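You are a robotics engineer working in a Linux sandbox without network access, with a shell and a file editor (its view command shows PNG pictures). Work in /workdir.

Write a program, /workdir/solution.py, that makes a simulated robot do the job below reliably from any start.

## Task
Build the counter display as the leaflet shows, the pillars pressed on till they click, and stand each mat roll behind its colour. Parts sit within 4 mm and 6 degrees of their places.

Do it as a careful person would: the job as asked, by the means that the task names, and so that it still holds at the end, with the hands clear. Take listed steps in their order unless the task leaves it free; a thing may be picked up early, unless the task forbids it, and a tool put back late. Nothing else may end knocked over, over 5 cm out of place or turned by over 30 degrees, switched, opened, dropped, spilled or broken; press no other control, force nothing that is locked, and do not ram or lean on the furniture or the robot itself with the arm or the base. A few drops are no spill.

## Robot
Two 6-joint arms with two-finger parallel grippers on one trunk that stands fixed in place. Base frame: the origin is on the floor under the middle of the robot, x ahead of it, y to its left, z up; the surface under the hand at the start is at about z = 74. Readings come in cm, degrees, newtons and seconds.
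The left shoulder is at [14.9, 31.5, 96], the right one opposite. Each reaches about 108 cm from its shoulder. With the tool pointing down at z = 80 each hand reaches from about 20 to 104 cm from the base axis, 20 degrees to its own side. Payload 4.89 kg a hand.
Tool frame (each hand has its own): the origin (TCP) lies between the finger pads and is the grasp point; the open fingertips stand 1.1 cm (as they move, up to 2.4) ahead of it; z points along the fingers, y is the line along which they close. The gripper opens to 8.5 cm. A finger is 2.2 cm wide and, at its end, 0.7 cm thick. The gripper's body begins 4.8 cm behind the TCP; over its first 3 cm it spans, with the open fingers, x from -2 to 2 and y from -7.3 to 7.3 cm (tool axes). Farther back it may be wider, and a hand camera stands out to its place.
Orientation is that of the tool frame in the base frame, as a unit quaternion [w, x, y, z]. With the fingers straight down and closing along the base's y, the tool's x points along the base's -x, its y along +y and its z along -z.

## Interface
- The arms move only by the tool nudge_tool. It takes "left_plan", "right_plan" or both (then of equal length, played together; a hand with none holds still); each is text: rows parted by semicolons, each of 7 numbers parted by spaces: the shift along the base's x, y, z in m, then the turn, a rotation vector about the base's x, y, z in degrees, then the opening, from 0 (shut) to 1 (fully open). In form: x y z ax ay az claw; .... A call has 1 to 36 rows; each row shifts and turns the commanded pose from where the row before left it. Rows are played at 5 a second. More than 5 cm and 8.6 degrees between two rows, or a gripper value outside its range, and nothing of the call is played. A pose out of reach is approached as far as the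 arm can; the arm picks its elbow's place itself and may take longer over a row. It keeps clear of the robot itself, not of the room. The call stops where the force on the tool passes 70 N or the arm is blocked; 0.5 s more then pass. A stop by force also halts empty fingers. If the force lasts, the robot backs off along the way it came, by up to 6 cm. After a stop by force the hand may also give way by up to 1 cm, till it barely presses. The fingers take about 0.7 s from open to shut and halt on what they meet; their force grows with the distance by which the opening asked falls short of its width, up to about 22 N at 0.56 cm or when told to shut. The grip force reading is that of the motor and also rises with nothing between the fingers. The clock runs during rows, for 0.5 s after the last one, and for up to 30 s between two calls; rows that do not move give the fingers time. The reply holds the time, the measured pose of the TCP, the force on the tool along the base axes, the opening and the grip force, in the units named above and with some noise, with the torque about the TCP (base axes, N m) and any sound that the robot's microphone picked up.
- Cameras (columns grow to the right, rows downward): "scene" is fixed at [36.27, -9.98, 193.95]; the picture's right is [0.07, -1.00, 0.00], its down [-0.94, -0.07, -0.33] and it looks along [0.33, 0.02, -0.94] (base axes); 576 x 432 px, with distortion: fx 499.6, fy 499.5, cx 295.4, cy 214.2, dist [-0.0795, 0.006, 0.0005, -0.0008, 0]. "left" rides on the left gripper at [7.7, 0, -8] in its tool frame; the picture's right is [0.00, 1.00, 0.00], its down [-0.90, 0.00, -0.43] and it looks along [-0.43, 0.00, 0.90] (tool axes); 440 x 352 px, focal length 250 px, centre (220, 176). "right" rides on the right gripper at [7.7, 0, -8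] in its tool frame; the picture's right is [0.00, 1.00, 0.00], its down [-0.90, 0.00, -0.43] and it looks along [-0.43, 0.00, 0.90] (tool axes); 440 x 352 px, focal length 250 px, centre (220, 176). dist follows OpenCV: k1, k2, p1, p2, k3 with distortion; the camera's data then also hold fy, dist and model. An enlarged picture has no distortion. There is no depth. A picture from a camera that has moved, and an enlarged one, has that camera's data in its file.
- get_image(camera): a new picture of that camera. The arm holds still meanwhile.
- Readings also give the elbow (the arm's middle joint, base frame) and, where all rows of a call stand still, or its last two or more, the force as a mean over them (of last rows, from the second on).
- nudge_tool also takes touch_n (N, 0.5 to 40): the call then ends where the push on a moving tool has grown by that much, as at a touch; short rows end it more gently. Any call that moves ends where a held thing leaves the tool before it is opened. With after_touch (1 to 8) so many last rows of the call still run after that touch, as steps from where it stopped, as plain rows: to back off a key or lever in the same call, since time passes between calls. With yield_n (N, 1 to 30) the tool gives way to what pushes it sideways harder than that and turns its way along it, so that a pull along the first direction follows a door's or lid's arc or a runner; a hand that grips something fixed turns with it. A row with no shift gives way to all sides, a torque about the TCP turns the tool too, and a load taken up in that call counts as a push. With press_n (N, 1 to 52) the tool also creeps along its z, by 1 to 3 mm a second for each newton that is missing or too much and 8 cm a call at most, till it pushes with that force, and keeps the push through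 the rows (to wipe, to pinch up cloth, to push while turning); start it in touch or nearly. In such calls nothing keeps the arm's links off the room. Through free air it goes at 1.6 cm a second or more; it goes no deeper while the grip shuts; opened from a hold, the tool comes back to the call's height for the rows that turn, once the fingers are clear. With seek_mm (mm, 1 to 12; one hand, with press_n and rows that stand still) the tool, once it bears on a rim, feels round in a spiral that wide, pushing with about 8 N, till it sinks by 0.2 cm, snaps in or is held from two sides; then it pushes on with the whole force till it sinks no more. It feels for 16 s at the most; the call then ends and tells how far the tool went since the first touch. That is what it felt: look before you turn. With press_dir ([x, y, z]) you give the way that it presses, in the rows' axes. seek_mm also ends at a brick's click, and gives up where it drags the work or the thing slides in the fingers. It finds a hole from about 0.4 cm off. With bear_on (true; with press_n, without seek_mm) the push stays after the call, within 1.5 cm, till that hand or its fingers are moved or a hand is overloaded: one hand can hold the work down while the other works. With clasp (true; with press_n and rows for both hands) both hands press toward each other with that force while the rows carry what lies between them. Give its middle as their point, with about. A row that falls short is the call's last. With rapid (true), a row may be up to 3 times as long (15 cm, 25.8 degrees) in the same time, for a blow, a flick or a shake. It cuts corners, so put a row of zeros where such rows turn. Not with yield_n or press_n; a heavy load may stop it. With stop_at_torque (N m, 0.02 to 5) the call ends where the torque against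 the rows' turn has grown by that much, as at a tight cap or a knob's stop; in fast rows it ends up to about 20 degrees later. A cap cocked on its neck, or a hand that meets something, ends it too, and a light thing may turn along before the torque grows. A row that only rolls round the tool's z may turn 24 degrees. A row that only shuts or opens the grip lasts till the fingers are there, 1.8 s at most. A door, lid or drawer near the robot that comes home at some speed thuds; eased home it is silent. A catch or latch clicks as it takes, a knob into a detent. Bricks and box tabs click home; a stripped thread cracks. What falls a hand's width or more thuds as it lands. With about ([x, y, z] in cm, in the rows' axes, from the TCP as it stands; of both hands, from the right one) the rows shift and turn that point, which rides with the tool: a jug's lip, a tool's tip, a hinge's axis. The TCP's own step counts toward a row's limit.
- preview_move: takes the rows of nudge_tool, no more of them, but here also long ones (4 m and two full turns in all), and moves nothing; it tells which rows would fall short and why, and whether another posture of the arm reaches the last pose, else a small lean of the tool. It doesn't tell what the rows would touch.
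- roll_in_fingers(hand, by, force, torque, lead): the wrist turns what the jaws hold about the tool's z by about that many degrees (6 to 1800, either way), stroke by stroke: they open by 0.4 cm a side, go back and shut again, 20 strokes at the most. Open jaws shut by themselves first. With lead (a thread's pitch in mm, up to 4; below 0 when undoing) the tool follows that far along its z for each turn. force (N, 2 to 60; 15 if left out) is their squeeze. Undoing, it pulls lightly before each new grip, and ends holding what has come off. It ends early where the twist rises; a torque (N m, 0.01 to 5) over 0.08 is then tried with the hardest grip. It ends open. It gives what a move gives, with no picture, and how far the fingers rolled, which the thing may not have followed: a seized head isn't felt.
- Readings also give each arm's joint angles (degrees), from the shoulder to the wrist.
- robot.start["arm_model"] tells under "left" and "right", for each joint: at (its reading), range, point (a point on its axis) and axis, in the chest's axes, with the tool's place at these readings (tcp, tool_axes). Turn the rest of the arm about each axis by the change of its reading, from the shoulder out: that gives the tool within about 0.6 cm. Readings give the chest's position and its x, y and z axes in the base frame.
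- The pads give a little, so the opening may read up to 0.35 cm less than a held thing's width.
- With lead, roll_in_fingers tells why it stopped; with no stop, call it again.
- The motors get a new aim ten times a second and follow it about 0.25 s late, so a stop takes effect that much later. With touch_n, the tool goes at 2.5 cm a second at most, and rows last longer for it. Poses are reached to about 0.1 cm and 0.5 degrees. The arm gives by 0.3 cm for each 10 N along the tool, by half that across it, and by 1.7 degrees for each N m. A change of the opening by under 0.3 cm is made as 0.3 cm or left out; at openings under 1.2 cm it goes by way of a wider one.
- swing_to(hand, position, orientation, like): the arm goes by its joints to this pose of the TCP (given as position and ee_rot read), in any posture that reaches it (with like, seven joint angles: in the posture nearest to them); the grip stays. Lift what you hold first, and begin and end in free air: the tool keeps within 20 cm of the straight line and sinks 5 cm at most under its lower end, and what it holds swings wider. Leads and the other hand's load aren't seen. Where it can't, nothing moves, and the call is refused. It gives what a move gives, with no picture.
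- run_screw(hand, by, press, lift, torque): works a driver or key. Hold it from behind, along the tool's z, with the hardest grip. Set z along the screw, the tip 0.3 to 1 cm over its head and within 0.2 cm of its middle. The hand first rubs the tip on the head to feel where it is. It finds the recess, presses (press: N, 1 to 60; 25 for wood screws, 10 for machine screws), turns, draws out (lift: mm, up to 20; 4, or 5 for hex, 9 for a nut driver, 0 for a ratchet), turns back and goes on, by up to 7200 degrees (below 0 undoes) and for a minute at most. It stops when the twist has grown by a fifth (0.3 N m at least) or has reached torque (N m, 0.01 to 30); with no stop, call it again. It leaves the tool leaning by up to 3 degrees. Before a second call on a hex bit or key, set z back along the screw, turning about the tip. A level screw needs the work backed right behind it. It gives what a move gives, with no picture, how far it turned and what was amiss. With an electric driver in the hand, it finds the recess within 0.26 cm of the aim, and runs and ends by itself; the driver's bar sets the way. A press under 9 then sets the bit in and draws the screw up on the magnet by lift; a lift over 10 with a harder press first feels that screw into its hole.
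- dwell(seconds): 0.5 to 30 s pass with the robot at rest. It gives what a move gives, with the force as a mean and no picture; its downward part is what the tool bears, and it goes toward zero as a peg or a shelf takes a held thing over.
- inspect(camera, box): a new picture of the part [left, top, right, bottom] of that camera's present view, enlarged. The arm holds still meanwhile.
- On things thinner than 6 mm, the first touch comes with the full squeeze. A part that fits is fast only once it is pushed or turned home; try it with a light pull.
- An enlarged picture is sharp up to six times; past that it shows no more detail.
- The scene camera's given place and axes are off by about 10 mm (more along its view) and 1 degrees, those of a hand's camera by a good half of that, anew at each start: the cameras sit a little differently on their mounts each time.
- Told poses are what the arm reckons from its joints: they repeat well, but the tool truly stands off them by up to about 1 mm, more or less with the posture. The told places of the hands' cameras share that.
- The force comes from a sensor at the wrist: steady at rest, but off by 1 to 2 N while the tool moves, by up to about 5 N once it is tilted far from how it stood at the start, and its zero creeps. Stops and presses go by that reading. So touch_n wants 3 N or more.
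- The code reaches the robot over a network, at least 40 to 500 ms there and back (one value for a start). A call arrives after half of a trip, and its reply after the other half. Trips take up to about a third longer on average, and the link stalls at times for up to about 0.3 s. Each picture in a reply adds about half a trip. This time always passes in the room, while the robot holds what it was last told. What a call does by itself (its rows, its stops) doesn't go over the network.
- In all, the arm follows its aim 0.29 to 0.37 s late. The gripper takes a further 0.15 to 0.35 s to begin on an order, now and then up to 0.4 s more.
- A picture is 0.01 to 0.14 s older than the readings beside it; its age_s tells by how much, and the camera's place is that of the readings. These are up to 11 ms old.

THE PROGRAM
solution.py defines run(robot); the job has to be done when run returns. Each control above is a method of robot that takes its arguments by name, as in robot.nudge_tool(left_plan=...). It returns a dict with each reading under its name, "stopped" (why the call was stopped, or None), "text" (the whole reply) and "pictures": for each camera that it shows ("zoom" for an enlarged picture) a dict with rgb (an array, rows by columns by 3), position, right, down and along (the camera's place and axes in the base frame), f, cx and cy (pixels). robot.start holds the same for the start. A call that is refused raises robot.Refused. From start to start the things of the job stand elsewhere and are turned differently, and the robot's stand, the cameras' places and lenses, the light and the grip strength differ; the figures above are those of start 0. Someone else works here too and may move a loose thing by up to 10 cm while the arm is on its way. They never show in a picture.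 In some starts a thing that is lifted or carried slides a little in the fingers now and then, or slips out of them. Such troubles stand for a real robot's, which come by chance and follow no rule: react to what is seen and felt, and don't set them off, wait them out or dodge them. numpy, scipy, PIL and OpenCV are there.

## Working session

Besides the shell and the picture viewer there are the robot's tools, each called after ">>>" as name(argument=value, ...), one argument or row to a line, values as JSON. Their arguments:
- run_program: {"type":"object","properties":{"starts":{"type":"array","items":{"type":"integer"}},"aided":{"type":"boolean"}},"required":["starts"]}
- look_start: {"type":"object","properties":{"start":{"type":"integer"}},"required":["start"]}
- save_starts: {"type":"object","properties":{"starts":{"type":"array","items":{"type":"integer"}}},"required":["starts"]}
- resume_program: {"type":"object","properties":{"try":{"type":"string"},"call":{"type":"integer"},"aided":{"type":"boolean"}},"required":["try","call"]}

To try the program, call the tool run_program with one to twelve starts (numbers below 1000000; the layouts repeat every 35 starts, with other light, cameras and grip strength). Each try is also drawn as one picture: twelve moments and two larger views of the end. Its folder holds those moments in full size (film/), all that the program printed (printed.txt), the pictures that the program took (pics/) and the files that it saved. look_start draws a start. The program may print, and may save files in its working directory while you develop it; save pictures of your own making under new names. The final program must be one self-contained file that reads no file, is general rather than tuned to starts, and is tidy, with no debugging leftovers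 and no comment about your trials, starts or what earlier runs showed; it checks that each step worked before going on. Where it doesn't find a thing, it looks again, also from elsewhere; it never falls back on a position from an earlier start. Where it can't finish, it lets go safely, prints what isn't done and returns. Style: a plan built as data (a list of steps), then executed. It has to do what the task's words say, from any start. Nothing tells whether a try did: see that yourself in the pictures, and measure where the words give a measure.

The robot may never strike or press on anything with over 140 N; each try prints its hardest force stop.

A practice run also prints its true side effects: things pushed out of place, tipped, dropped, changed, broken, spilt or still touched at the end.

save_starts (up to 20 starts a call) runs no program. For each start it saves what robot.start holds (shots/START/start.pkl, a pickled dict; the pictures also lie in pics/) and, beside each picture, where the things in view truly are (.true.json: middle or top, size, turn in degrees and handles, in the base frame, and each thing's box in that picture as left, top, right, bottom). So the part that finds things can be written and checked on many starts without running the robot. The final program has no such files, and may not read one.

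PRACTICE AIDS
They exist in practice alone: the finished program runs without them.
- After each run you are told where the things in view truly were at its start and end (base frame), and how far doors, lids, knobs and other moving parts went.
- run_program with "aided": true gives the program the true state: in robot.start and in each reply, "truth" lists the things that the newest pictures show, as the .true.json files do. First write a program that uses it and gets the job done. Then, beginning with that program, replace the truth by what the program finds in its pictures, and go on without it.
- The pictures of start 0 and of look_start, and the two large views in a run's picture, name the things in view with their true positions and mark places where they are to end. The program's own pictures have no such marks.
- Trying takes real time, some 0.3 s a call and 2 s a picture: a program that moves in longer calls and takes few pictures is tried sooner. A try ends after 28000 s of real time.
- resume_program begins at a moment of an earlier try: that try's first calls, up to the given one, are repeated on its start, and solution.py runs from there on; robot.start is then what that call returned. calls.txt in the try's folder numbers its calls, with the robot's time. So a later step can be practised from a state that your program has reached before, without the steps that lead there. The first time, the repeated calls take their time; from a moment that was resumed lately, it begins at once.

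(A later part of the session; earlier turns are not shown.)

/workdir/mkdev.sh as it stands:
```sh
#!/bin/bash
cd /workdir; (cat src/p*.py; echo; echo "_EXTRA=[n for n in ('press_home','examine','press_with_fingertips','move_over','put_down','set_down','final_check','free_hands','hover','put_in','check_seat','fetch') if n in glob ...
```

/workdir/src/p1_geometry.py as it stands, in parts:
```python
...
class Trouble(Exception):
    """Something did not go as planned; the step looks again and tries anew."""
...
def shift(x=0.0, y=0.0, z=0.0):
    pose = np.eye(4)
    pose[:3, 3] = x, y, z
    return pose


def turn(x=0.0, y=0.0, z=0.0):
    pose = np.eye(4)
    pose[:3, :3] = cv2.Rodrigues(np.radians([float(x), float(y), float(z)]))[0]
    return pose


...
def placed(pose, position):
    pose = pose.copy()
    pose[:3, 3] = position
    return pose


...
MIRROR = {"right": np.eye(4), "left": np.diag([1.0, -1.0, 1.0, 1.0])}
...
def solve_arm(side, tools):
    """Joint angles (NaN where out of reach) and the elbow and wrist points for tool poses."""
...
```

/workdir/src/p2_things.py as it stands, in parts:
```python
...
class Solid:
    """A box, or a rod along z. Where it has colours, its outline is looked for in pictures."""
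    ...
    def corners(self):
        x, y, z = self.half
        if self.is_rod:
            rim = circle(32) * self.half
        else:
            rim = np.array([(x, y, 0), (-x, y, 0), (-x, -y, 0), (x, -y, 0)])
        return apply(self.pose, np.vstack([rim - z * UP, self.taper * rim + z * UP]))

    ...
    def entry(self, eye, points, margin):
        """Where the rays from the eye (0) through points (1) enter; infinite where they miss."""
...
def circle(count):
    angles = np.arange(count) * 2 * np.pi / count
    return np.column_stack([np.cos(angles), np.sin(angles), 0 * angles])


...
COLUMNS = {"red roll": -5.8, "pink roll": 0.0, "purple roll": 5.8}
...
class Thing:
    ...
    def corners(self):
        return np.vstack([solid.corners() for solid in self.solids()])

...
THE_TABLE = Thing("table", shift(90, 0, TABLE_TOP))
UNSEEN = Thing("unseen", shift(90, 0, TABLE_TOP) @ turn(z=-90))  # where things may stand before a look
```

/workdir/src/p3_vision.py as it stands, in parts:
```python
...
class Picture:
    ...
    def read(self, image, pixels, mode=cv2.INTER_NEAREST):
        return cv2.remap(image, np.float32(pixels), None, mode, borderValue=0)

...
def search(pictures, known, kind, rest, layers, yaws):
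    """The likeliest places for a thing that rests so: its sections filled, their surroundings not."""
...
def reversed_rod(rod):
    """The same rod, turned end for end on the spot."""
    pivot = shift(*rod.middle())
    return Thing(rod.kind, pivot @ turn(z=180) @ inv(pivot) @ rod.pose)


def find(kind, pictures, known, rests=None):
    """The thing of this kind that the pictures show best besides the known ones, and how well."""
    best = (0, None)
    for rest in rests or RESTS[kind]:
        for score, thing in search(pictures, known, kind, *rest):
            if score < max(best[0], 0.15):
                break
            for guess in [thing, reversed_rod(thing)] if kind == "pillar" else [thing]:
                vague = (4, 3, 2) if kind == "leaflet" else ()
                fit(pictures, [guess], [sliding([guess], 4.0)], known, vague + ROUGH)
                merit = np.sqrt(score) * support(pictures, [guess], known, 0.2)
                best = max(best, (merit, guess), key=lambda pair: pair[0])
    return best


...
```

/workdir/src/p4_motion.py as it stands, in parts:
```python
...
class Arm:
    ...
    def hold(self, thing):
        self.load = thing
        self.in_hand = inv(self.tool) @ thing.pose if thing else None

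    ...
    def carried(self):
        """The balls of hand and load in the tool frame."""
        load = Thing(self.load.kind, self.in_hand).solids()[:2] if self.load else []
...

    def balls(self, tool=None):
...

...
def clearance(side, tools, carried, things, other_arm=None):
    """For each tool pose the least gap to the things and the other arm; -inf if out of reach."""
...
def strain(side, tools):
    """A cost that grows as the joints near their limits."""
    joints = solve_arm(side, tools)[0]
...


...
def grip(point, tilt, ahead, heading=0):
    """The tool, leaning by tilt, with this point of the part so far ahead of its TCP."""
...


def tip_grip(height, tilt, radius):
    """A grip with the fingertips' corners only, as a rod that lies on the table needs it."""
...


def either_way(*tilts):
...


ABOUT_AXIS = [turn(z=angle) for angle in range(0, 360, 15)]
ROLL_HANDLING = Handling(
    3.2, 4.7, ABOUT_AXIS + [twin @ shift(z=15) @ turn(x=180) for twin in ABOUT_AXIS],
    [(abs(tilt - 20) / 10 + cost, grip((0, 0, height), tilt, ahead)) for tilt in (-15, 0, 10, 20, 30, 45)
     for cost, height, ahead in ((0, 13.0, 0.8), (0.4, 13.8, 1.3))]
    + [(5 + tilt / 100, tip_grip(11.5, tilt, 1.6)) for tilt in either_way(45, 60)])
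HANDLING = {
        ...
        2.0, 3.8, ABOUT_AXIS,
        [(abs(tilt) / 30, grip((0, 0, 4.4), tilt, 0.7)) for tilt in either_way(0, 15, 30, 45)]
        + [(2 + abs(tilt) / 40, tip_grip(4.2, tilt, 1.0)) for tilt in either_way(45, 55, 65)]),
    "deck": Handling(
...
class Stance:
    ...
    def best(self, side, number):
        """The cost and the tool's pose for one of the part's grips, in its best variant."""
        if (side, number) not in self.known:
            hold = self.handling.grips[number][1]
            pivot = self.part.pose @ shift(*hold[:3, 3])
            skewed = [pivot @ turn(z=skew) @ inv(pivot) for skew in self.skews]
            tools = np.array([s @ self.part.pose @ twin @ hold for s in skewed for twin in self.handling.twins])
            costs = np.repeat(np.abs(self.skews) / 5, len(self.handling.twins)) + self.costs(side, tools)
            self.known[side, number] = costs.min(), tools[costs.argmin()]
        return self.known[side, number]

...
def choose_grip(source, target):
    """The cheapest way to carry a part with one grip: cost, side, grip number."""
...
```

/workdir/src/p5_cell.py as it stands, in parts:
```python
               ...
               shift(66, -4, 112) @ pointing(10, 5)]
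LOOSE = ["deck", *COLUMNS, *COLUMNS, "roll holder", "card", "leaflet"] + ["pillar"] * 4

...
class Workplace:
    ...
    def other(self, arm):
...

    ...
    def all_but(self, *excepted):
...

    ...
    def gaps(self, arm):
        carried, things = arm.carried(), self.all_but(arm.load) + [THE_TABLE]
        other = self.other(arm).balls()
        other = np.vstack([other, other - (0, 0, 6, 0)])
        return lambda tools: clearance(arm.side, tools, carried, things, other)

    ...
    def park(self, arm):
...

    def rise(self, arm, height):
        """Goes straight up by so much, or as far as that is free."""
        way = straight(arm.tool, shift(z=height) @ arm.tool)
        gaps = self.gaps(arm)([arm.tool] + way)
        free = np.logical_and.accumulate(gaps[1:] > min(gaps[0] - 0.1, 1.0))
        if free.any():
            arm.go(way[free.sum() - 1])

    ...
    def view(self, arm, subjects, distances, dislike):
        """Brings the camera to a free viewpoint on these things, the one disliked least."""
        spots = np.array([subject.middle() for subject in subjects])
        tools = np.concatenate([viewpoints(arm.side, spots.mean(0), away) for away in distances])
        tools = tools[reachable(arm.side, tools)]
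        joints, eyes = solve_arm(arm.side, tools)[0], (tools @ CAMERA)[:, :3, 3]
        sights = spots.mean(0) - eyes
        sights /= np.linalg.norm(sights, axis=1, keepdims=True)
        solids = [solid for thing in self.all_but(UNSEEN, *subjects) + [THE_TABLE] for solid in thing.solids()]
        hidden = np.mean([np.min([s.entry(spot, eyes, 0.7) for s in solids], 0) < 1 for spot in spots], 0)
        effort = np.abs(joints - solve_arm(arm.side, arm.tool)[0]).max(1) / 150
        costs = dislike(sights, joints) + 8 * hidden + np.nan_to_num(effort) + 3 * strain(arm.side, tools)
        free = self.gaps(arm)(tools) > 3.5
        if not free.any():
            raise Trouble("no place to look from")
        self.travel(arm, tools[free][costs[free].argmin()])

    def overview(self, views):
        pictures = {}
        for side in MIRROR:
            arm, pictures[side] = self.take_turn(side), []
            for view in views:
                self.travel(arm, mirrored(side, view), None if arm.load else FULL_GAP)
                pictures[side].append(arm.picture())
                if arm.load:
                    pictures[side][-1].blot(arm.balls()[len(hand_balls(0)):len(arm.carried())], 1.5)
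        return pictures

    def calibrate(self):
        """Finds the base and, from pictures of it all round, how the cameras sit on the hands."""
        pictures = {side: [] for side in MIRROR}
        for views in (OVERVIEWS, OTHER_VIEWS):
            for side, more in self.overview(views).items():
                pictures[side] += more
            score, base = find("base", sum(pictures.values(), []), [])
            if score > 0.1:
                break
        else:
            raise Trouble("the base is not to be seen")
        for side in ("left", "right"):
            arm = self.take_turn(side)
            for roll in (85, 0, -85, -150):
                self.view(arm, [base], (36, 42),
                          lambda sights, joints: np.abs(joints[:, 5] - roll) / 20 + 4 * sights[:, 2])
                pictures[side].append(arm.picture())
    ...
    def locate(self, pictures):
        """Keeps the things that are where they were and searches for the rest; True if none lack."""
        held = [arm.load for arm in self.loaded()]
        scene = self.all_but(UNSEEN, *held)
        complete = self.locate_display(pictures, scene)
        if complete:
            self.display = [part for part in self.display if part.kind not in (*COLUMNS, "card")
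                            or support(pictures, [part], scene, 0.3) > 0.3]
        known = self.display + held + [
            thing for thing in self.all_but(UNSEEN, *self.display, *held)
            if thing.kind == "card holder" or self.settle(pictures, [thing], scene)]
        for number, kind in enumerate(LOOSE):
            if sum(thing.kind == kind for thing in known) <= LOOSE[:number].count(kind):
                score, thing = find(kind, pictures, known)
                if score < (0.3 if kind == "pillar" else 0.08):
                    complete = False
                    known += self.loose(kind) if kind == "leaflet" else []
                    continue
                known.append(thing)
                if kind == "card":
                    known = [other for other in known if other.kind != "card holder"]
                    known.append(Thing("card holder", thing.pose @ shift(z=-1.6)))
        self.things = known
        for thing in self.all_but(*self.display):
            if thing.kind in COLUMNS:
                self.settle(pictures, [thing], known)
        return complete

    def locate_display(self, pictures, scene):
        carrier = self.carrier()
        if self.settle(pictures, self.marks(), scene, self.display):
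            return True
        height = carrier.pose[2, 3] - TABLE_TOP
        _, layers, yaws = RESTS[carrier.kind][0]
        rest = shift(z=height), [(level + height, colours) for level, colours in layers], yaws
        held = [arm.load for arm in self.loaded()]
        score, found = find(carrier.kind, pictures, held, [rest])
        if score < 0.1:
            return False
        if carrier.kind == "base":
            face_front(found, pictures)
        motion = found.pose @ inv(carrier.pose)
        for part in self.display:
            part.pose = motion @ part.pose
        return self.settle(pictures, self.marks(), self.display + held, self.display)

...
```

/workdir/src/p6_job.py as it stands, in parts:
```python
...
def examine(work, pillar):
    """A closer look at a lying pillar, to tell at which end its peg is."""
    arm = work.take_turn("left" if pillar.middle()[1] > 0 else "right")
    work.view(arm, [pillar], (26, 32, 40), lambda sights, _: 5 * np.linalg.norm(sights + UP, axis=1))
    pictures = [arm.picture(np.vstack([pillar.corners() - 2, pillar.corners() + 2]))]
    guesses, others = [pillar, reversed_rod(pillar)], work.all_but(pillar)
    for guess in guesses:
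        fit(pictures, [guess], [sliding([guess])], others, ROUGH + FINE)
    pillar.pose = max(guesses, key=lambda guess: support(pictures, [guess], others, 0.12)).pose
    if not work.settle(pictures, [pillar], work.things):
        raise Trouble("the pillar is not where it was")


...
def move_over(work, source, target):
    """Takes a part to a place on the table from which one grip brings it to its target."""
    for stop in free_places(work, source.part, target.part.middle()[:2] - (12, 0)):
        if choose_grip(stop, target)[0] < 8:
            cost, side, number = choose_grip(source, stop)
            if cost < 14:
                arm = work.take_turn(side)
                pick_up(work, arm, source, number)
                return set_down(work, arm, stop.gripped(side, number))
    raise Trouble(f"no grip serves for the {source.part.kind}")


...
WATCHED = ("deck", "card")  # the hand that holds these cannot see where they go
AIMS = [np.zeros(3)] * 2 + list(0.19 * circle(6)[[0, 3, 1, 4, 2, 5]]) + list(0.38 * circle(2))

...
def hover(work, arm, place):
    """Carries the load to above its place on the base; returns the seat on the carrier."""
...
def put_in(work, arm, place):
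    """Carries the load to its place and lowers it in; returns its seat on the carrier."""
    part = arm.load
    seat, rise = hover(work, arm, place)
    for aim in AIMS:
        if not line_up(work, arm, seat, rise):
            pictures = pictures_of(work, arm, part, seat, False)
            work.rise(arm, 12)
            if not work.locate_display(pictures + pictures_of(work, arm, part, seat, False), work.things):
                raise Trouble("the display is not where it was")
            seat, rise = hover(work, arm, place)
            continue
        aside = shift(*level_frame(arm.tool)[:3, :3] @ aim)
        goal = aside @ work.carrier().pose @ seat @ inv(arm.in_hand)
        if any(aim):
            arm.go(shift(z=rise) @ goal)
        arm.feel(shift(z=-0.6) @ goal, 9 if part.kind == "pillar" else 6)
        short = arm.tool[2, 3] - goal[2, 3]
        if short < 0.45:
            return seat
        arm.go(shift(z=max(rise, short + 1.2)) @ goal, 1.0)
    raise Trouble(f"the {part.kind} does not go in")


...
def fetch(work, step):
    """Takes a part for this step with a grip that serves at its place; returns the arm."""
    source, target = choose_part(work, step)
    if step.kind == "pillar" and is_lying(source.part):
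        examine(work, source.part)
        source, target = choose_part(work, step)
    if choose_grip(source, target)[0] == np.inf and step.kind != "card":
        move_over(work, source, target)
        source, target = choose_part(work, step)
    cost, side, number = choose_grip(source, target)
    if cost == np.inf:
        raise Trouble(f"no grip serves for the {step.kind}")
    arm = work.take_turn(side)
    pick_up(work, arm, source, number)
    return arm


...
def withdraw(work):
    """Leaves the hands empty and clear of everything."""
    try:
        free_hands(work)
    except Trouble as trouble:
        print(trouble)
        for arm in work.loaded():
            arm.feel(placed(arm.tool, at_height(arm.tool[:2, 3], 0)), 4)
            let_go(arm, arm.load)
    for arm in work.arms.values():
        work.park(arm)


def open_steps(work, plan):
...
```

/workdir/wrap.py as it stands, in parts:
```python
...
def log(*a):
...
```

View /workdir/v/a.png

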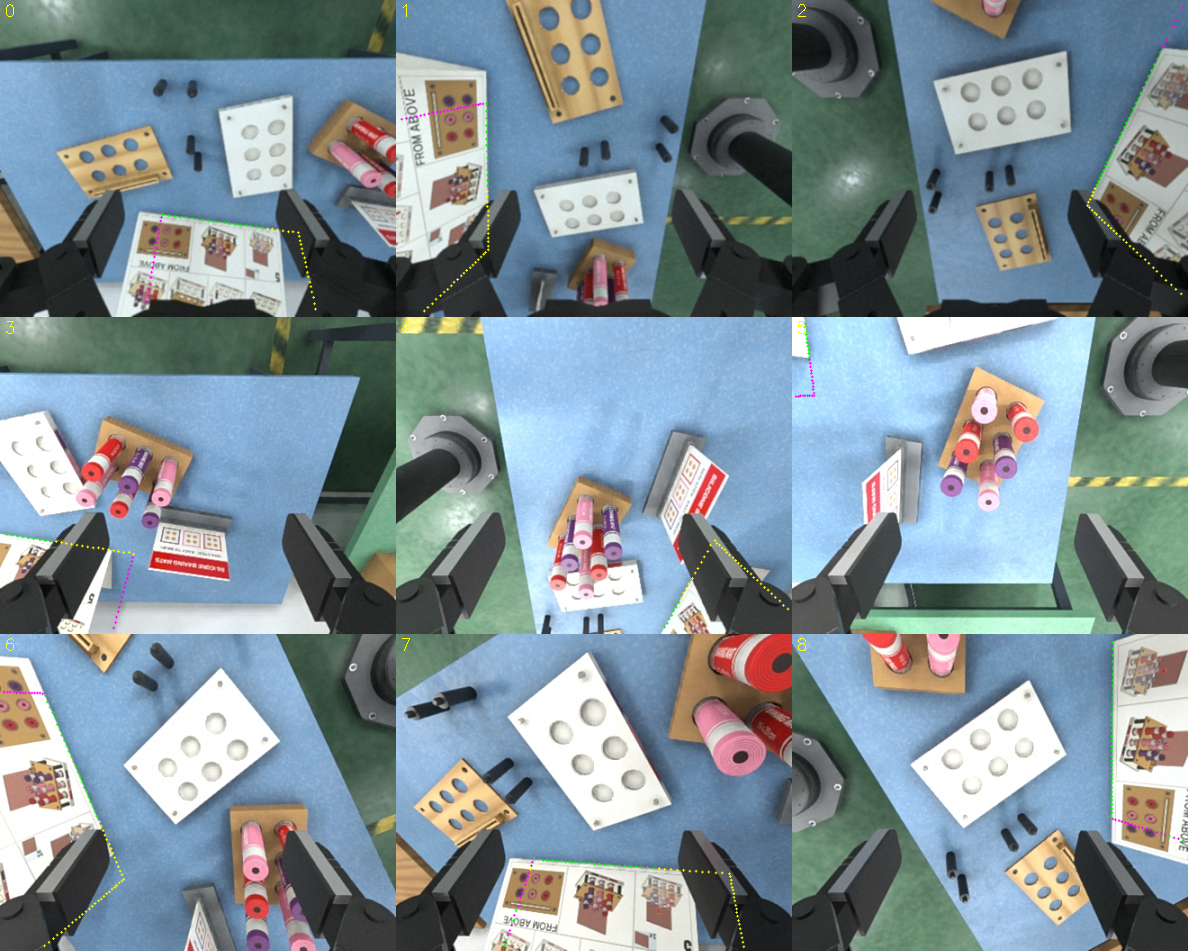

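```bash
cd /workdir && python3 - <<'E'
p='src/p3_vision.py'; s=open(p).read()
s=s.replace('''def find(kind, pictures''','''def variants(thing):
    """The poses that a search does not tell apart."""
    if thing.kind == "leaflet":
        return [Thing(thing.kind, thing.pose @ shift(x)) for x in (0, -6, 6)]
    return [thing, reversed_rod(thing)] if thing.kind == "pillar" else [thing]


def find(kind, pictures''')
s=s.replace('''for guess in [thing, reversed_rod(thing)] if kind == "pillar" else [thing]:''','for guess in variants(thing):')
open(p,'w').write(s)

p='src/p4_motion.py'; s=open(p).read()
old=s[s.index("            pivot = self.part.pose @ shift(*hold[:3, 3])"):s.index("            costs = np.repeat(")]
new='''            square = [self.part.pose @ twin @ hold for twin in self.handling.twins]
            tools = np.array([placed(turn(z=skew) @ tool, tool[:3, 3]) for skew in self.skews for tool in square])
'''
s=s.replace(old,new).replace("np.abs(self.skews) / 5,","np.abs(self.skews) / 2.5,")
s=s.replace('''ABOUT_AXIS = [''','''def blind(tilt):
    """The cost of a grip that puts the camera over a rod's top, from where it misses the seat."""
    return BLIND * (tilt < -10)


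BLIND = 20
ABOUT_AXIS = [''')
s=s.replace("""[(abs(tilt - 20) / 10 + cost, grip((0, 0, height), tilt, ahead)) for tilt in (-15, 0, 10, 20, 30, 45)""","""[(abs(tilt - 20) / 10 + cost, grip((0, 0, height), tilt, ahead)) for tilt in (0, 10, 20, 30, 45)""")
s=s.replace("[(5 + tilt / 100, tip_grip(11.5","[(5 + blind(tilt), tip_grip(11.5")
s=s.replace("[(abs(tilt) / 30, grip((0, 0, 4.4), tilt, 0.7)) for tilt in either_way(0, 15, 30, 45)]","[(abs(tilt - 10) / 30 + blind(tilt), grip((0, 0, 4.4), tilt, 0.7)) for tilt in either_way(0, 15, 30, 45)]")
s=s.replace("[(2 + abs(tilt) / 40, tip_grip(4.2","[(2 + abs(tilt) / 40 + blind(tilt), tip_grip(4.2")
open(p,'w').write(s)

p='src/p5_cell.py'; s=open(p).read()
s=s.replace("""        other = np.vstack([other, other - (0, 0, 6, 0)])
""","")
s=s.replace('''    def rise(self, arm''','''    def park_both(self):
        """Parks the arms in whichever order leaves each a free way."""
        first, second = self.arms.values()
        try:
            self.park(first)
        except Trouble:
            self.park(second)
            self.park(first)
        self.park(second)

    def rise(self, arm''')
old=s[s.index("        solids = [solid for thing in self.all_but(UNSEEN, *subjects)"):s.index("        if not free.any():\n            raise Trouble(\"no place")]
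new='''        working = self.other(arm).balls()
        solids = [solid for thing in self.all_but(UNSEEN, *subjects) + [THE_TABLE] for solid in thing.solids()]
        solids += [Solid(shift(*ball[:3]), np.full(3, ball[3]), 0, True) for ball in working if ball[3] > 2]
        targets = np.vstack([spots] + [(spot + subjects[0].solids()[0].corners()[::3]) / 2 for spot in spots[:1]])
        hidden = np.mean([np.min([s.entry(spot, eyes, 0.7) for s in solids], 0) < 1 for spot in targets], 0)
        effort = np.abs(joints - solve_arm(arm.side, arm.tool)[0]).max(1) / 150
        costs = dislike(sights, joints) + 10 * hidden + np.nan_to_num(effort) + 3 * strain(arm.side, tools)
        # The other arm may be at work: it needs room to go on downward.
        room = np.vstack([working, working - (0, 0, 6, 0)])
        free = clearance(arm.side, tools, arm.carried(), self.things + [THE_TABLE], room) > 3.5
'''
s=s.replace(old,new)
s=s.replace("""        targets = np.vstack([spots] + [(spot + subjects[0].solids()[0].corners()[::3]) / 2 for spot in spots[:1]])
""","""        corners = subjects[0].solids()[0].corners()
        targets = np.vstack([spots, 0.2 * spots[0] + 0.8 * corners[::len(corners) // 8]])
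""")
s=s.replace('''        pictures = {}
        for side in MIRROR:
            arm, pictures''','''        pictures = {}
        self.park_both()
        for side in MIRROR:
            arm, pictures''')
s=s.replace('LOOSE = ["deck", *COLUMNS, *COLUMNS, "roll holder", "card", "leaflet"] + ["pillar"] * 4','LOOSE = ["leaflet", "deck", "card", *COLUMNS, *COLUMNS, "roll holder"] + ["pillar"] * 4')
s=s.replace("if score < (0.3 if kind == \"pillar\" else 0.08):","if score < (0.42 if kind == \"pillar\" else 0.2):")
s=s.replace("            if score > 0.1:\n                break","            if score > 0.12:\n                break")
s=s.replace("        if score < 0.1:\n            return False","        if score < 0.15:\n            return False")
open(p,'w').write(s)

p='src/p6_job.py'; s=open(p).read()
s=s.replace("AIMS = [np.zeros(3)] * 2 + list(0.19 * circle(6)[[0, 3, 1, 4, 2, 5]]) + list(0.38 * circle(2))",
"AIMS = np.vstack([np.zeros((2, 3)), circle(6)[[1, 4, 2, 5, 0, 3]], 2 * circle(4)])")
s=s.replace("""    seat, rise = hover(work, arm, place)
    for aim in AIMS:""","""    seat, rise = hover(work, arm, place)
    for aim in AIMS * (0.19 if part.kind == "pillar" else 0.3):""")
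s=s.replace("""    if choose_grip(source, target)[0] == np.inf and step.kind != "card":""","""    if choose_grip(source, target)[0] >= BLIND and step.kind != "card":""")
s=s.replace("            if cost < 14:\n","            if cost < np.inf:\n")
s=s.replace("""    for arm in work.arms.values():
        work.park(arm)

""","""    work.park_both()

""")
s=s.replace("guesses, others = [pillar, reversed_rod(pillar)], work.all_but(pillar)","guesses, others = variants(pillar), work.all_but(pillar)")
open(p,'w').write(s)
E
python3 t23.py 017_start6; cat lay.py
```

```text
start6 34s leaf 0.62, card 0.39, red  0.32, pink 0.38, purp 0.32, red  0.35, pink 0.33, purp 0.41, roll 0.78, pill 0.73, pill 0.71, pill 0.67, pill 0.72, red  0.10 E55.6, purp 0.10 E55.6, pill 0.15 E74.7, card none, deck none
from dev import *
from truth import things as tr
import os,json
def layout(s):
    T=tr(s); out=[]
    f=f'runs/008_start{s}/shots.pkl'
    if os.path.exists(f):
        T={}
        for t in {(t['name'],tuple(t['centre'])):t for p in pickle.load(open(f,'rb')) for t in p['truth']}.values(): T.setdefault(t['name'],[]).append(t)
    at=lambda t,z=0:shift(*t['centre'][:2],74+z)@turn(z=t['yaw'])
    for n,k,z in(('display base','base',0),('hole deck','deck',0),('header card','card',1.6),('header card','card holder',0),('roll holder','roll holder',0),('leaflet','leaflet',0)):
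        if n in T: out.append(Thing(k,at(T[n][0],z)))
    for t in T.get('pillar',[]): out.append(Thing('pillar',at(t)@(lying(1,7.1) if t['tilt'] else np.eye(4))))
    if 'roll holder' in T:
        H=at(T['roll holder'][0],.6); kinds=['red roll','purple roll','pink roll','pink roll','red roll','purple roll']
        for k,(x,y) in zip(kinds,[(x,y) for y in(-2.9,2.9) for x in(5.8,0,-5.8)]): out.append(Thing(k,H@shift(x,y)))
    if 'leaflet' not in T and 'display base' in T: out.append(Thing('leaflet',shift(max(112,T['display base'][0]['centre'][0]+30),-12,74)@turn(z=-90)))
    return out
def simulate(K,routes=False):
    base=K[0]; o=[]
    far=lambda side:lambda p:-min(np.linalg.norm((apply(base.pose,[*p,0])-apply(MIRROR[k],SHOULDER))[:2]) for k in side)
    plan=[('pillar',shift(*p,2)) for p in sorted(STUDS,key=far(['right']))]+[('deck',shift(z=8))]
    plan+=[({v:k for k,v in COLUMNS.items()}[p[0]],shift(*p,1.2)) for p in sorted(RECESSES,key=far(['left']))]+[('card',shift(0,5.7,8.6))]
    built=[]
    for kind,seat in plan:
        best=(np.inf,None,None,None,None,None)
        for t in [t for t in K if t.kind==kind and t not in built]:
            rest=[x for x in K if x is not t]
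            a=Stance(t,rest,skews=SKEWS if kind=='card' else (0,)); b=Stance(Thing(kind,base.pose@seat),rest,2.0)
            c=choose_grip(a,b)+(t,a,b)
            if c[0]<best[0] or best[3] is None: best=c
        if best[3] is None: o.append(kind[:2]+'?'); continue
        cost,side,n,t,a,b=best
        if side is None:
            N=range(len(a.handling.grips))
            o.append(kind[:2]+' NONE('+''.join(k[0] for k in MIRROR if any(np.isfinite(a.best(k,i)[0]) for i in N))+'>'+''.join(k[0] for k in MIRROR if any(np.isfinite(b.best(k,i)[0]) for i in N))+')')
        else:
            G=a.handling.grips[n][1]; tilt=np.degrees(np.arctan2(G[0,2],-G[2,2]))
            sk=np.degrees(np.arcsin((inv(t.pose)@a.best(side,n)[1])[0,1])) if kind=='card' else 0
            r=''
            if routes:
                rest=[x for x in K if x is not t]; ih=inv(a.best(side,n)[1])@t.pose if kind!='card' else inv(G)
                car=np.vstack([hand_balls(a.handling.width)]+[x.balls() for x in Thing(kind,ih).solids()[:2]])
                try: r=f' n{len(route(side,shift(z=a.rise)@a.best(side,n)[1],shift(z=b.lift)@b.best(side,n)[1],lambda T:clearance(side,T,car,rest)))}'
                except Trouble as e: r=' NOWAY'
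            o.append(f'{kind[:2]}{side[0].upper()}{tilt:.0f}'+(f's{sk:.0f}x{G[0,3]:.0f}' if abs(sk)>1 else '')+f' {cost:.1f}'+r)
        t.pose=base.pose@seat; built.append(t)
    return o
if __name__=='__main__':
    for s in range(25):
        t0=time.time(); K=layout(s)
        if K[0].kind=='base': print(s,'|'.join(simulate(K)),f'{time.time()-t0:.0f}s',flush=True)
```

```bash
cd /workdir && ./mkdev.sh && cat > sm.py <<'E'
import sys,glob,re
for d in sorted(glob.glob(f'runs/{sys.argv[1]}_*'),key=lambda x:int(x.split('start')[1])):
    L=open(d+'/log.txt').read().splitlines(); o=[]; cur=None
    for l in L:
        w=l.split()
        if 'STEP' in l: cur=[w[4][:2] if w[3]=='pillar' else ''.join(x[0] for x in w[4:6]) ,'',0,'']; cur[0]=('P' if w[3]=='pillar' else '')+cur[0]; o.append(cur)
        elif cur is None: continue
        elif 'PICK' in l: m=re.search(r'(left|right) grip \d+ tilt (\S+)',l); cur[1]+=m[1][0].upper()+m[2]
        elif re.search(r'\. [lr] [69] ',l): cur[2]+=1
        elif '!!' in l: cur[3]+=' !'+l.split('Trouble')[1][:34]
        elif 'sight False' in l: cur[3]+=' gone'
        elif 'press_with' in l: cur[3]+=' tips'
        elif 'sight True' in l:
            v=[float(x) for x in re.search(r'inhand \[(.*?)\] \[(.*?)\]',l)[1].split()]; r=[float(x) for x in re.search(r'inhand \[(.*?)\] \[(.*?)\]',l)[2].split()]
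            if max(map(abs,v))>.6 or max(map(abs,r))>3: cur[3]+=f' slid{max(map(abs,v)):.1f}/{max(map(abs,r)):.0f}'
    print(d.split('_')[1],' '.join(f"{a}:{b}{'x'+str(n) if n!=1 else ''}{'('+t.strip()+')' if t else ''}" for a,b,n,t in o), L[-1].split('END')[0].split()[0]+'s', 'TRACEBACK' if any('Traceback' in l for l in L) else '')
E
python3 sm.py 017
```

```text
start0 P1:R15 P2:R0 P3:R45 P4:L-45 do:R-0 fr:R20 br:R20x0(! no free way) br:R20x3(slid0.7/1) fp:L20 bp:L20 fp:L20 bp:R20 hc:L-40 671.0s 
start6 P1:R0 P2:R0 P3:L0 P4:R0 do:R-0 br:R20 bp:R20 fr:R20 bp:R20 fp:L20 fp:L20 hc:L40 541.9s 
```

>>> run_program(
  starts=[1,2,3,9,18,5],
  aided=true,
)

```text
start 1: the program ran to its end; ended at 831 s after 354 calls; force stops 0; side effects: none; picture: runs/019_start1/film.png
truly, at the start (base frame, cm): display base middle [85.3, -6.6, 75.5], turned -83.0 degrees; mat roll middle [86.0, 19.9, 82.1], turned 76.0 degrees; mat roll middle [82.1, 12.7, 82.1], turned 126.0 degrees; header card middle [102.0, 22.4, 83.1], turned -93.0 degrees; mat roll middle [78.8, 23.9, 82.1], turned -74.0 degrees; mat roll middle [87.6, 14.3, 82.1], turned 176.0 degrees; hole deck middle [88.1, -35.9, 75.3], turned 19.0 degrees; mat roll middle [84.4, 25.5, 82.1], turned -24.0 degrees; mat roll middle [80.5, 18.3, 82.1], turned 26.0 degrees; pillar middle [68.6, -20.8, 75.0], turned -139.0 degrees; pillar middle [66.2, -28.1, 77.5], turned -81.0 degrees; pillar middle [70.2, -30.1, 77.5], turned -71.0 degrees; pillar middle [68.9, -40.1, 77.5], turned -72.0 degrees; roll holder middle [83.2, 19.1, 75.6], turned -74.0 degrees
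truly, at the end (base frame, cm): display base middle [85.3, -6.6, 75.5], turned -83.0 degrees; mat roll middle [80.5, -1.4, 82.7], turned 50.0 degrees; mat roll middle [86.2, -0.6, 82.7], turned 101.0 degrees; header card middle [91.0, -6.8, 91.1], turned -83.0 degrees; mat roll middle [86.8, -6.5, 82.7], turned -105.0 degrees; mat roll middle [81.1, -7.1, 82.7], turned -170.0 degrees; hole deck middle [85.3, -6.6, 83.3], turned -83.0 degrees; mat roll middle [81.8, -12.8, 82.7], turned -27.0 degrees; mat roll middle [87.6, -12.2, 82.7], turned -45.0 degrees; pillar middle [81.0, -17.7, 79.6], turned 143.0 degrees; pillar middle [78.4, 3.0, 79.6], turned -59.0 degrees; pillar middle [89.7, 4.4, 79.6], turned -41.0 degrees; pillar middle [92.3, -16.2, 79.6], turned -49.0 degrees
the header card in its slot: the card does not sit right
the header card in its slot: the card has moved
the header card in its slot: the card has moved
the header card in its slot: the card has moved
the header card in its slot: the card has moved
gave up on the header card in its slot
Not done: the header card in its slot

start 2: the program ran to its end; ended at 738 s after 331 calls; force stops 0; side effects: none; picture: runs/019_start2/film.png
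truly, at the start (base frame, cm): display base middle [79.9, -3.4, 75.5], turned 177.0 degrees; mat roll middle [86.6, 26.5, 82.1], turned 70.0 degrees; mat roll middle [81.8, 19.8, 82.1], turned 120.0 degrees; header card middle [104.3, 24.0, 83.1], turned -92.0 degrees; mat roll middle [79.9, 31.2, 82.1], turned -80.0 degrees; mat roll middle [87.5, 20.8, 82.1], turned 170.0 degrees; hole deck middle [91.8, -26.8, 75.3], turned 91.0 degrees; mat roll middle [85.6, 32.2, 82.1], turned -30.0 degrees; mat roll middle [80.8, 25.5, 82.1], turned 20.0 degrees; pillar middle [71.2, -17.7, 75.0], turned 129.0 degrees; pillar middle [76.4, -29.7, 77.5], turned -123.0 degrees; pillar middle [79.4, -34.6, 77.5], turned -92.0 degrees; pillar middle [66.7, -25.1, 77.5], turned -90.0 degrees
truly, at the end (base frame, cm): display base middle [79.9, -3.5, 75.5], turned 178.0 degrees; mat roll middle [85.8, 0.7, 82.7], turned 34.0 degrees; mat roll middle [85.6, -5.3, 82.7], turned 27.0 degrees; header card middle [79.7, -9.1, 90.1], turned -2.0 degrees; mat roll middle [80.0, 0.7, 82.7], turned -94.0 degrees; mat roll middle [79.9, -5.0, 82.7], turned 170.0 degrees; hole deck middle [79.9, -3.4, 83.3], turned 178.0 degrees; mat roll middle [74.0, -4.7, 82.7], turned -85.0 degrees; mat roll middle [74.4, 1.1, 82.7], turned -43.0 degrees; pillar middle [69.3, -8.7, 79.6], turned -167.0 degrees; pillar middle [90.1, -9.6, 79.6], turned -105.0 degrees; pillar middle [69.8, 2.6, 79.6], turned -65.0 degrees; pillar middle [90.6, 1.8, 79.6], turned -52.0 degrees
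the header card in its slot: something is in the way to the card
the header card in its slot: something is in the way to the card
The display is built.

start 3: the program ran to its end; ended at 734 s after 317 calls; force stops 0; side effects: none; picture: runs/019_start3/film.png
truly, at the start (base frame, cm): display base middle [82.8, -5.4, 75.5], turned 42.0 degrees; mat roll middle [75.5, 25.1, 82.1], turned 42.0 degrees; mat roll middle [68.2, 21.3, 82.1], turned 92.0 degrees; header card middle [99.6, 22.1, 83.1], turned -114.0 degrees; mat roll middle [71.7, 32.4, 82.1], turned -108.0 degrees; mat roll middle [73.7, 19.6, 82.1], turned 142.0 degrees; hole deck middle [83.9, -34.5, 75.3], turned -36.0 degrees; mat roll middle [77.2, 30.6, 82.1], turned -58.0 degrees; mat roll middle [70.0, 26.8, 82.1], turned -8.0 degrees; pillar middle [64.0, -10.4, 77.5], turned -86.0 degrees; pillar middle [63.5, -19.8, 77.5], turned -69.0 degrees; pillar middle [66.0, -29.1, 77.5], turned -64.0 degrees; pillar middle [67.0, -35.0, 77.5], turned -80.0 degrees; roll holder middle [72.7, 26.0, 75.6], turned -108.0 degrees
truly, at the end (base frame, cm): display base middle [82.9, -5.4, 75.5], turned 42.0 degrees; mat roll middle [77.4, -8.0, 82.7], turned -10.0 degrees; mat roll middle [81.3, -12.5, 82.7], turned 90.0 degrees; header card middle [99.6, 22.1, 83.1], turned -114.0 degrees; mat roll middle [85.7, -8.4, 82.7], turned -132.0 degrees; mat roll middle [81.7, -4.2, 82.7], turned 119.0 degrees; hole deck middle [82.8, -5.3, 83.3], turned 42.0 degrees; mat roll middle [85.9, -0.3, 82.7], turned -154.0 degrees; mat roll middle [89.9, -4.7, 82.7], turned -11.0 degrees; pillar middle [94.4, -2.7, 79.6], turned -89.0 degrees; pillar middle [78.9, -16.6, 79.6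], turned -57.0 degrees; pillar middle [86.8, 5.8, 79.6], turned -47.0 degrees; pillar middle [71.3, -8.1, 79.6], turned -53.0 degrees
the header card in its slot: the card is not where it was
the header card in its slot: the card is not where it was
the header card in its slot: the card is not where it was
the header card in its slot: the card is not where it was
the header card in its slot: the card is not where it was
gave up on the header card in its slot
Not done: the header card in its slot

start 9: the program ran to its end; ended at 255 s after 96 calls; force stops 0; side effects: none; picture: runs/019_start9/film.png
truly, at the start (base frame, cm): display base middle [91.1, 15.3, 75.5], turned -2.0 degrees; mat roll middle [89.9, 42.2, 82.1], turned 71.0 degrees; mat roll middle [85.3, 35.4, 82.1], turned 121.0 degrees; header card middle [103.1, 37.5, 83.1], turned -91.0 degrees; mat roll middle [83.1, 46.8, 82.1], turned -79.0 degrees; mat roll middle [91.0, 36.5, 82.1], turned 171.0 degrees; hole deck middle [93.8, -13.7, 75.3], turned 112.0 degrees; mat roll middle [88.8, 47.9, 82.1], turned -29.0 degrees; mat roll middle [84.2, 41.1, 82.1], turned 21.0 degrees; pillar middle [76.8, -0.3, 75.0], turned -152.0 degrees; pillar middle [77.7, -10.6, 77.5], turned -127.0 degrees; pillar middle [77.2, -14.8, 77.5], turned -77.0 degrees; pillar middle [78.6, -25.3, 77.5], turned -66.0 degrees
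truly, at the end (base frame, cm): display base middle [95.9, 14.6, 75.5], turned 1.0 degrees; mat roll middle [89.9, 42.2, 82.1], turned 71.0 degrees; mat roll middle [85.3, 35.4, 82.1], turned 121.0 degrees; header card middle [103.1, 37.5, 83.1], turned -91.0 degrees; mat roll middle [83.1, 46.8, 82.1], turned -79.0 degrees; mat roll middle [91.0, 36.5, 82.1], turned 171.0 degrees; hole deck middle [93.8, -13.7, 75.3], turned 112.0 degrees; mat roll middle [88.8, 47.9, 82.1], turned -29.0 degrees; mat roll middle [84.2, 41.1, 82.1], turned 21.0 degrees; pillar middle [76.8, -0.3, 75.0], turned -152.0 degrees; pillar middle [106.3, 9.0, 79.6], turned -77.0 degrees; pillar middle [77.2, -14.8, 77.5], turned -77.0 degrees; pillar middle [106.2, 20.4, 79.6], turned -28.0 degrees
pillar 2 on its stud: the pillar does not sit right
pillar 2 on its stud: the display is not where it was
pillar 2 on its stud: the pose is out of reach
pillar 2 on its stud: the pose is out of reach
pillar 2 on its stud: the pose is out of reach
gave up on pillar 2 on its stud
the pose is out of reach
Not done: pillar 2 on its stud, pillar 3 on its stud, pillar 4 on its stud, the deck on the pillars, the front purple roll, the back purple roll, the front pink roll, the back pink roll, the front red roll, the back red roll, the header card in its slot

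start 18: the program ran to its end; ended at 647 s after 238 calls; force stops 0; side effects: none; picture: runs/019_start18/film.png
truly, at the start (base frame, cm): display base middle [87.5, -4.7, 75.5], turned 84.0 degrees; mat roll middle [83.2, 23.2, 82.1], turned 30.0 degrees; mat roll middle [75.3, 21.1, 82.1], turned 80.0 degrees; header card middle [104.0, 26.7, 83.1], turned -84.0 degrees; mat roll middle [81.1, 31.1, 82.1], turned -120.0 degrees; mat roll middle [80.3, 18.2, 82.1], turned 130.0 degrees; hole deck middle [96.2, -39.1, 75.3], turned -108.0 degrees; mat roll middle [86.1, 28.2, 82.1], turned -70.0 degrees; mat roll middle [78.2, 26.1, 82.1], turned -20.0 degrees; pillar middle [82.8, -20.6, 77.5], turned -105.0 degrees; pillar middle [72.5, -23.8, 77.5], turned -97.0 degrees; pillar middle [78.4, -32.8, 77.5], turned -83.0 degrees; pillar middle [73.2, -39.3, 77.5], turned -116.0 degrees
truly, at the end (base frame, cm): display base middle [87.6, -4.8, 75.5], turned 84.0 degrees; mat roll middle [83.2, 23.2, 82.1], turned 30.0 degrees; mat roll middle [75.3, 21.1, 82.1], turned 80.0 degrees; header card middle [104.0, 26.7, 83.1], turned -84.0 degrees; mat roll middle [81.1, 31.1, 82.1], turned -120.0 degrees; mat roll middle [80.3, 18.2, 82.1], turned 130.0 degrees; hole deck middle [88.2, 0.8, 82.4], turned 84.0 degrees; mat roll middle [86.1, 28.2, 82.1], turned -70.0 degrees; mat roll middle [78.2, 26.1, 82.1], turned -20.0 degrees; pillar middle [80.8, -14.5, 79.6], turned -96.0 degrees; pillar middle [94.3, 5.0, 79.6], turned -102.0 degrees; pillar middle [92.2, -15.7, 79.6], turned -69.0 degrees; pillar middle [83.0, 6.2, 79.6], turned -77.0 degrees
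the deck on the pillars: the deck is not where it was
the deck on the pillars: the deck is not in its seat
the deck on the pillars: no deck is to be seen
the deck on the pillars: no deck is to be seen
the deck on the pillars: no deck is to be seen
gave up on the deck on the pillars
Not done: the deck on the pillars, the front red roll, the front pink roll, the front purple roll, the back red roll, the back pink roll, the back purple roll, the header card in its slot

start 5: the program ran to its end; ended at 1154 s after 762 calls; force stops 0; side effects: none; picture: runs/019_start5/film.png
truly, at the start (base frame, cm): display base middle [82.7, 4.9, 75.5], turned 132.0 degrees; mat roll middle [81.0, 37.3, 82.1], turned 71.0 degrees; mat roll middle [76.4, 30.6, 82.1], turned 121.0 degrees; header card middle [99.1, 34.1, 83.1], turned -110.0 degrees; mat roll middle [74.3, 42.0, 82.1], turned -79.0 degrees; mat roll middle [82.1, 31.6, 82.1], turned 171.0 degrees; hole deck middle [79.1, -31.3, 75.3], turned -82.0 degrees; mat roll middle [80.0, 43.0, 82.1], turned -29.0 degrees; mat roll middle [75.3, 36.3, 82.1], turned 21.0 degrees; pillar middle [63.4, -3.7, 75.0], turned -150.0 degrees; pillar middle [68.3, -14.4, 77.5], turned -74.0 degrees; pillar middle [64.2, -22.7, 75.0], turned -171.0 degrees; pillar middle [61.9, -16.4, 77.5], turned -110.0 degrees
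truly, at the end (base frame, cm): display base middle [82.6, 4.9, 75.5], turned 132.0 degrees; mat roll middle [81.0, 37.3, 82.1], turned 71.0 degrees; mat roll middle [76.4, 30.6, 82.1], turned 121.0 degrees; header card middle [99.1, 34.1, 83.1], turned -110.0 degrees; mat roll middle [74.3, 42.0, 82.1], turned -79.0 degrees; mat roll middle [82.1, 31.6, 82.1], turned 171.0 degrees; hole deck middle [76.1, -25.9, 75.3], turned 0.0 degrees; mat roll middle [80.0, 43.0, 82.1], turned -29.0 degrees; mat roll middle [75.3, 36.3, 82.1], turned 21.0 degrees; pillar middle [85.4, -6.6, 79.6], turned 163.0 degrees; pillar middle [93.8, 1.0, 79.6], turned -38.0 degrees; pillar middle [71.4, 8.8, 79.6], turned 162.0 degrees; pillar middle [79.9, 16.4, 79.6], turned -93.0 degrees
the deck on the pillars: the deck does not go in
the deck on the pillars: the deck does not go in
the deck on the pillars: the deck is not where it was
the deck on the pillars: the deck does not go in
the deck on the pillars: the deck does not go in
gave up on the deck on the pillars
Not done: the deck on the pillars, the front red roll, the back red roll, the front pink roll, the back pink roll, the front purple roll, the back purple roll, the header card in its slot
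```

```bash
cd /workdir; python3 sm.py 019; grep -A9 "STEP the header" runs/019_start1/log.txt | head -17| cut -c1-230; echo; grep -A4 "STEP the header" runs/019_start2/log.txt | cut -c1-200;  echo; grep -A3 "STEP the header" runs/019_start3/log.txt | head -4| cut -c1-200
```

```text
start1 P1:R15 P2:R15 P3:L15 P4:L45 do:R0L30 bp:R20 bp:L20 fp:L20x3 br:L20 fp:L20 fr:L20 hc:L55x3(! the card does not sit right) hc:L55x0(! the card has moved) hc:L-55x0(! the card has moved) hc:L55x0(! the card has moved) hc:L-55x0(! the card has moved) 831.2s 
start2 P1:L15 P2:R15 P3:R15 P4:R45 do:R-0 br:L20 fr:L20 bp:L20 fp:L20 bp:L20x3 fp:L20x3 hc:L-55x0(! something is in the way to the ca) hc:L-55x0(! something is in the way to the ca) hc:L-55 737.8s 
start3 P1:R15(slid0.2/3) P2:L15 P3:L15 P4:R15(slid0.2/3) do:R0 fp:R20 fp:L20 fr:R20 bp:L20x2 bp:R20 br:R20 hc:L-55x0(! the card is not where it was) hc:L-55x0(! the card is not where it was) hc:L-55x0(! the card is not where it was) hc:L-55x0(! the card is not where it was) hc:L-55x0(! the card is not where it was) 733.9s 
start5 P1:L15 P2:R15 P3:L45 P4:L45x2 do:R-0x12(! the deck does not go in) do:R0x12(! the deck does not go in) do:R0x0(! the deck is not where it was) do:R0x12(! the deck does not go in) do:R0x12(! the deck does not go in) 1153.8s 
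start9 P1:L30 P2:L30(! the pillar does not sit right) P2:L30x0(gone ! the display is not where it was ! the pose is out of reach ! the pose is out of reach ! the pose is out of reach ! the pose is out of reach) 255.4s 
start18 P1:L15 P2:R15 P3:R15 P4:R15 do:R-45x0(! the deck is not where it was) do:R-15R0(! the deck is not in its seat) do:x0(! no deck is to be seen) do:x0(! no deck is to be seen) do:x0(! no deck is to be seen) 647.3s 
 530.6 #240 STEP the header card in its slot
 530.6 #240   PICK card left grip 50 tilt 55 at [101.96 22.36 75.60] cost 8.0
 542.7 #243    settle card True pic 56 moved [.20 .06 0] sup 0.69 err [.16 .02 0] yaw -0.4 tilt 0.0/0
 545.1 #245    . l 5 None   p [101.38, 26.36, 91.72] F [0.8, 0.4, -1.5] gap 4.01
 565.6 #253   sight True pic 57 inhand [.03 .03 .03] [-.46 .37 .20] sup 0.77 carrier [-.05 -.06] 0.06 sup 0.95 err [.07 -.03 -.04] yaw 0.7 tilt 0.4/0 | err [-.04 -.15 0] yaw 0.2
 568.1 #256   sight True pic 59 inhand [.02 .06 .02] [-.32 .15 .12] sup 0.76 carrier [0 .03] -0.00 sup 0.96 err [.24 -.07 -.10] yaw 0.3 tilt 0.4/1 | err [-.04 -.12 0] yaw 0.2
 570.2 #259   sight True pic 61 inhand [.02 .03 .02] [.06 .04 -.28] sup 0.80 carrier [.02 -.03] -0.01 sup 0.96 err [.25 -.05 -.08] yaw 0.4 tilt 0.5/1 | err [-.03 -.15 0] yaw 0.2
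 574.0 #261   . l 6    p [90.27, -1.97, 100.77] F [1.5, -0.2, -0.5] gap 0.4
 575.4 #264   sight True pic 63 inhand [.02 .05 .02] [-.07 .36 -.05] sup 0.78 carrier [-.01 .03] 0.01 sup 0.96 err [.25 -.05 -.14] yaw 0.6 tilt 0.1/1 | err [-.03 -.12 0] yaw 0.2
 579.4 #266   . l 6    p [90.21, -2.0, 100.76] F [1.2, 0.2, -1.5] gap 0.4
--
 638.6 #295 STEP the header card in its slot
 638.6 #295   PICK card left grip 50 tilt 55 at [91.39 -6.96 83.22] cost 0.1
 651.4 #298    settle card True pic 77 moved [.82 .16 0] sup 0.83 err [1.03 .42 -.40] yaw 8.7 tilt 3.5/7
 651.4 #298    !! pick_up Trouble the card has moved
 651.4 #298 free_hands -> 
 695.1 #313  LOCATE True base* 0.67 pill* 0.50 pill* 0.21 pill* 0.51 pill* 0.41 deck* 0.95 purp* 0.73 pink* 0.60 purp* 0.65 red * 0.74 pink* 0.63 red * 0.69 leaf 0.77 card 0.56 [.26 .23 -.40] roll 0.94

 499.3 #250 STEP the header card in its slot
 499.3 #250   PICK card left grip 51 tilt -55 at [104.36 23.99 75.60] cost 10.6
 511.6 #253    settle card True pic 66 moved [.09 -.10 0] sup 0.68 err [.15 -.12 0] yaw 0.4 tilt 0.0/0
 515.7 #255    . l 5    p [104.37, 24.93, 89.72] F [1.2, 1.3, 0.7] gap 4.08
 517.3 #256    !! pick_up Trouble something is in the way to the card
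--
 564.1 #271 STEP the header card in its slot
 564.1 #271   PICK card left grip 51 tilt -55 at [104.32 23.90 75.60] cost 10.5
 580.2 #274    settle card True pic 73 moved [.21 -.10 0] sup 0.69 err [.23 -.10 0] yaw 0.3 tilt 0.0/0
 584.0 #276    . l 5    p [104.36, 24.9, 89.68] F [1.6, 1.2, 0.3] gap 4.01
 585.6 #277    !! pick_up Trouble something is in the way to the card
--
 632.4 #292 STEP the header card in its slot
 632.4 #292   PICK card left grip 51 tilt -55 at [104.35 23.86 75.60] cost 10.6
 648.2 #295    settle card True pic 80 moved [.10 -.11 0] sup 0.68 err [.15 -.16 0] yaw 0.4 tilt 0.0/0
 652.0 #297    . l 5 None   p [104.47, 24.57, 89.68] F [2.0, 4.0, 3.9] gap 4.08
 674.0 #305   sight True pic 81 inhand [-.09 .02 .20] [-.03 .10 -.25] sup 0.81 carrier [.14 .16] 0.41 sup 0.91 err [.16 .08 .01] yaw 0.7 tilt 0.2/0 | err [.20 .05 0] yaw -0.2

 489.8 #239 STEP the header card in its slot
 495.8 #240   PICK card left grip 51 tilt -55 at [99.52 22.01 75.60] cost 4.7
 506.4 #243    settle card False pic 63 moved [0 0 0] sup 0.40 err [-.08 -.09 0] yaw 0.1 tilt 0.0/0
 506.4 #243    !! pick_up Trouble the card is not where it was
```

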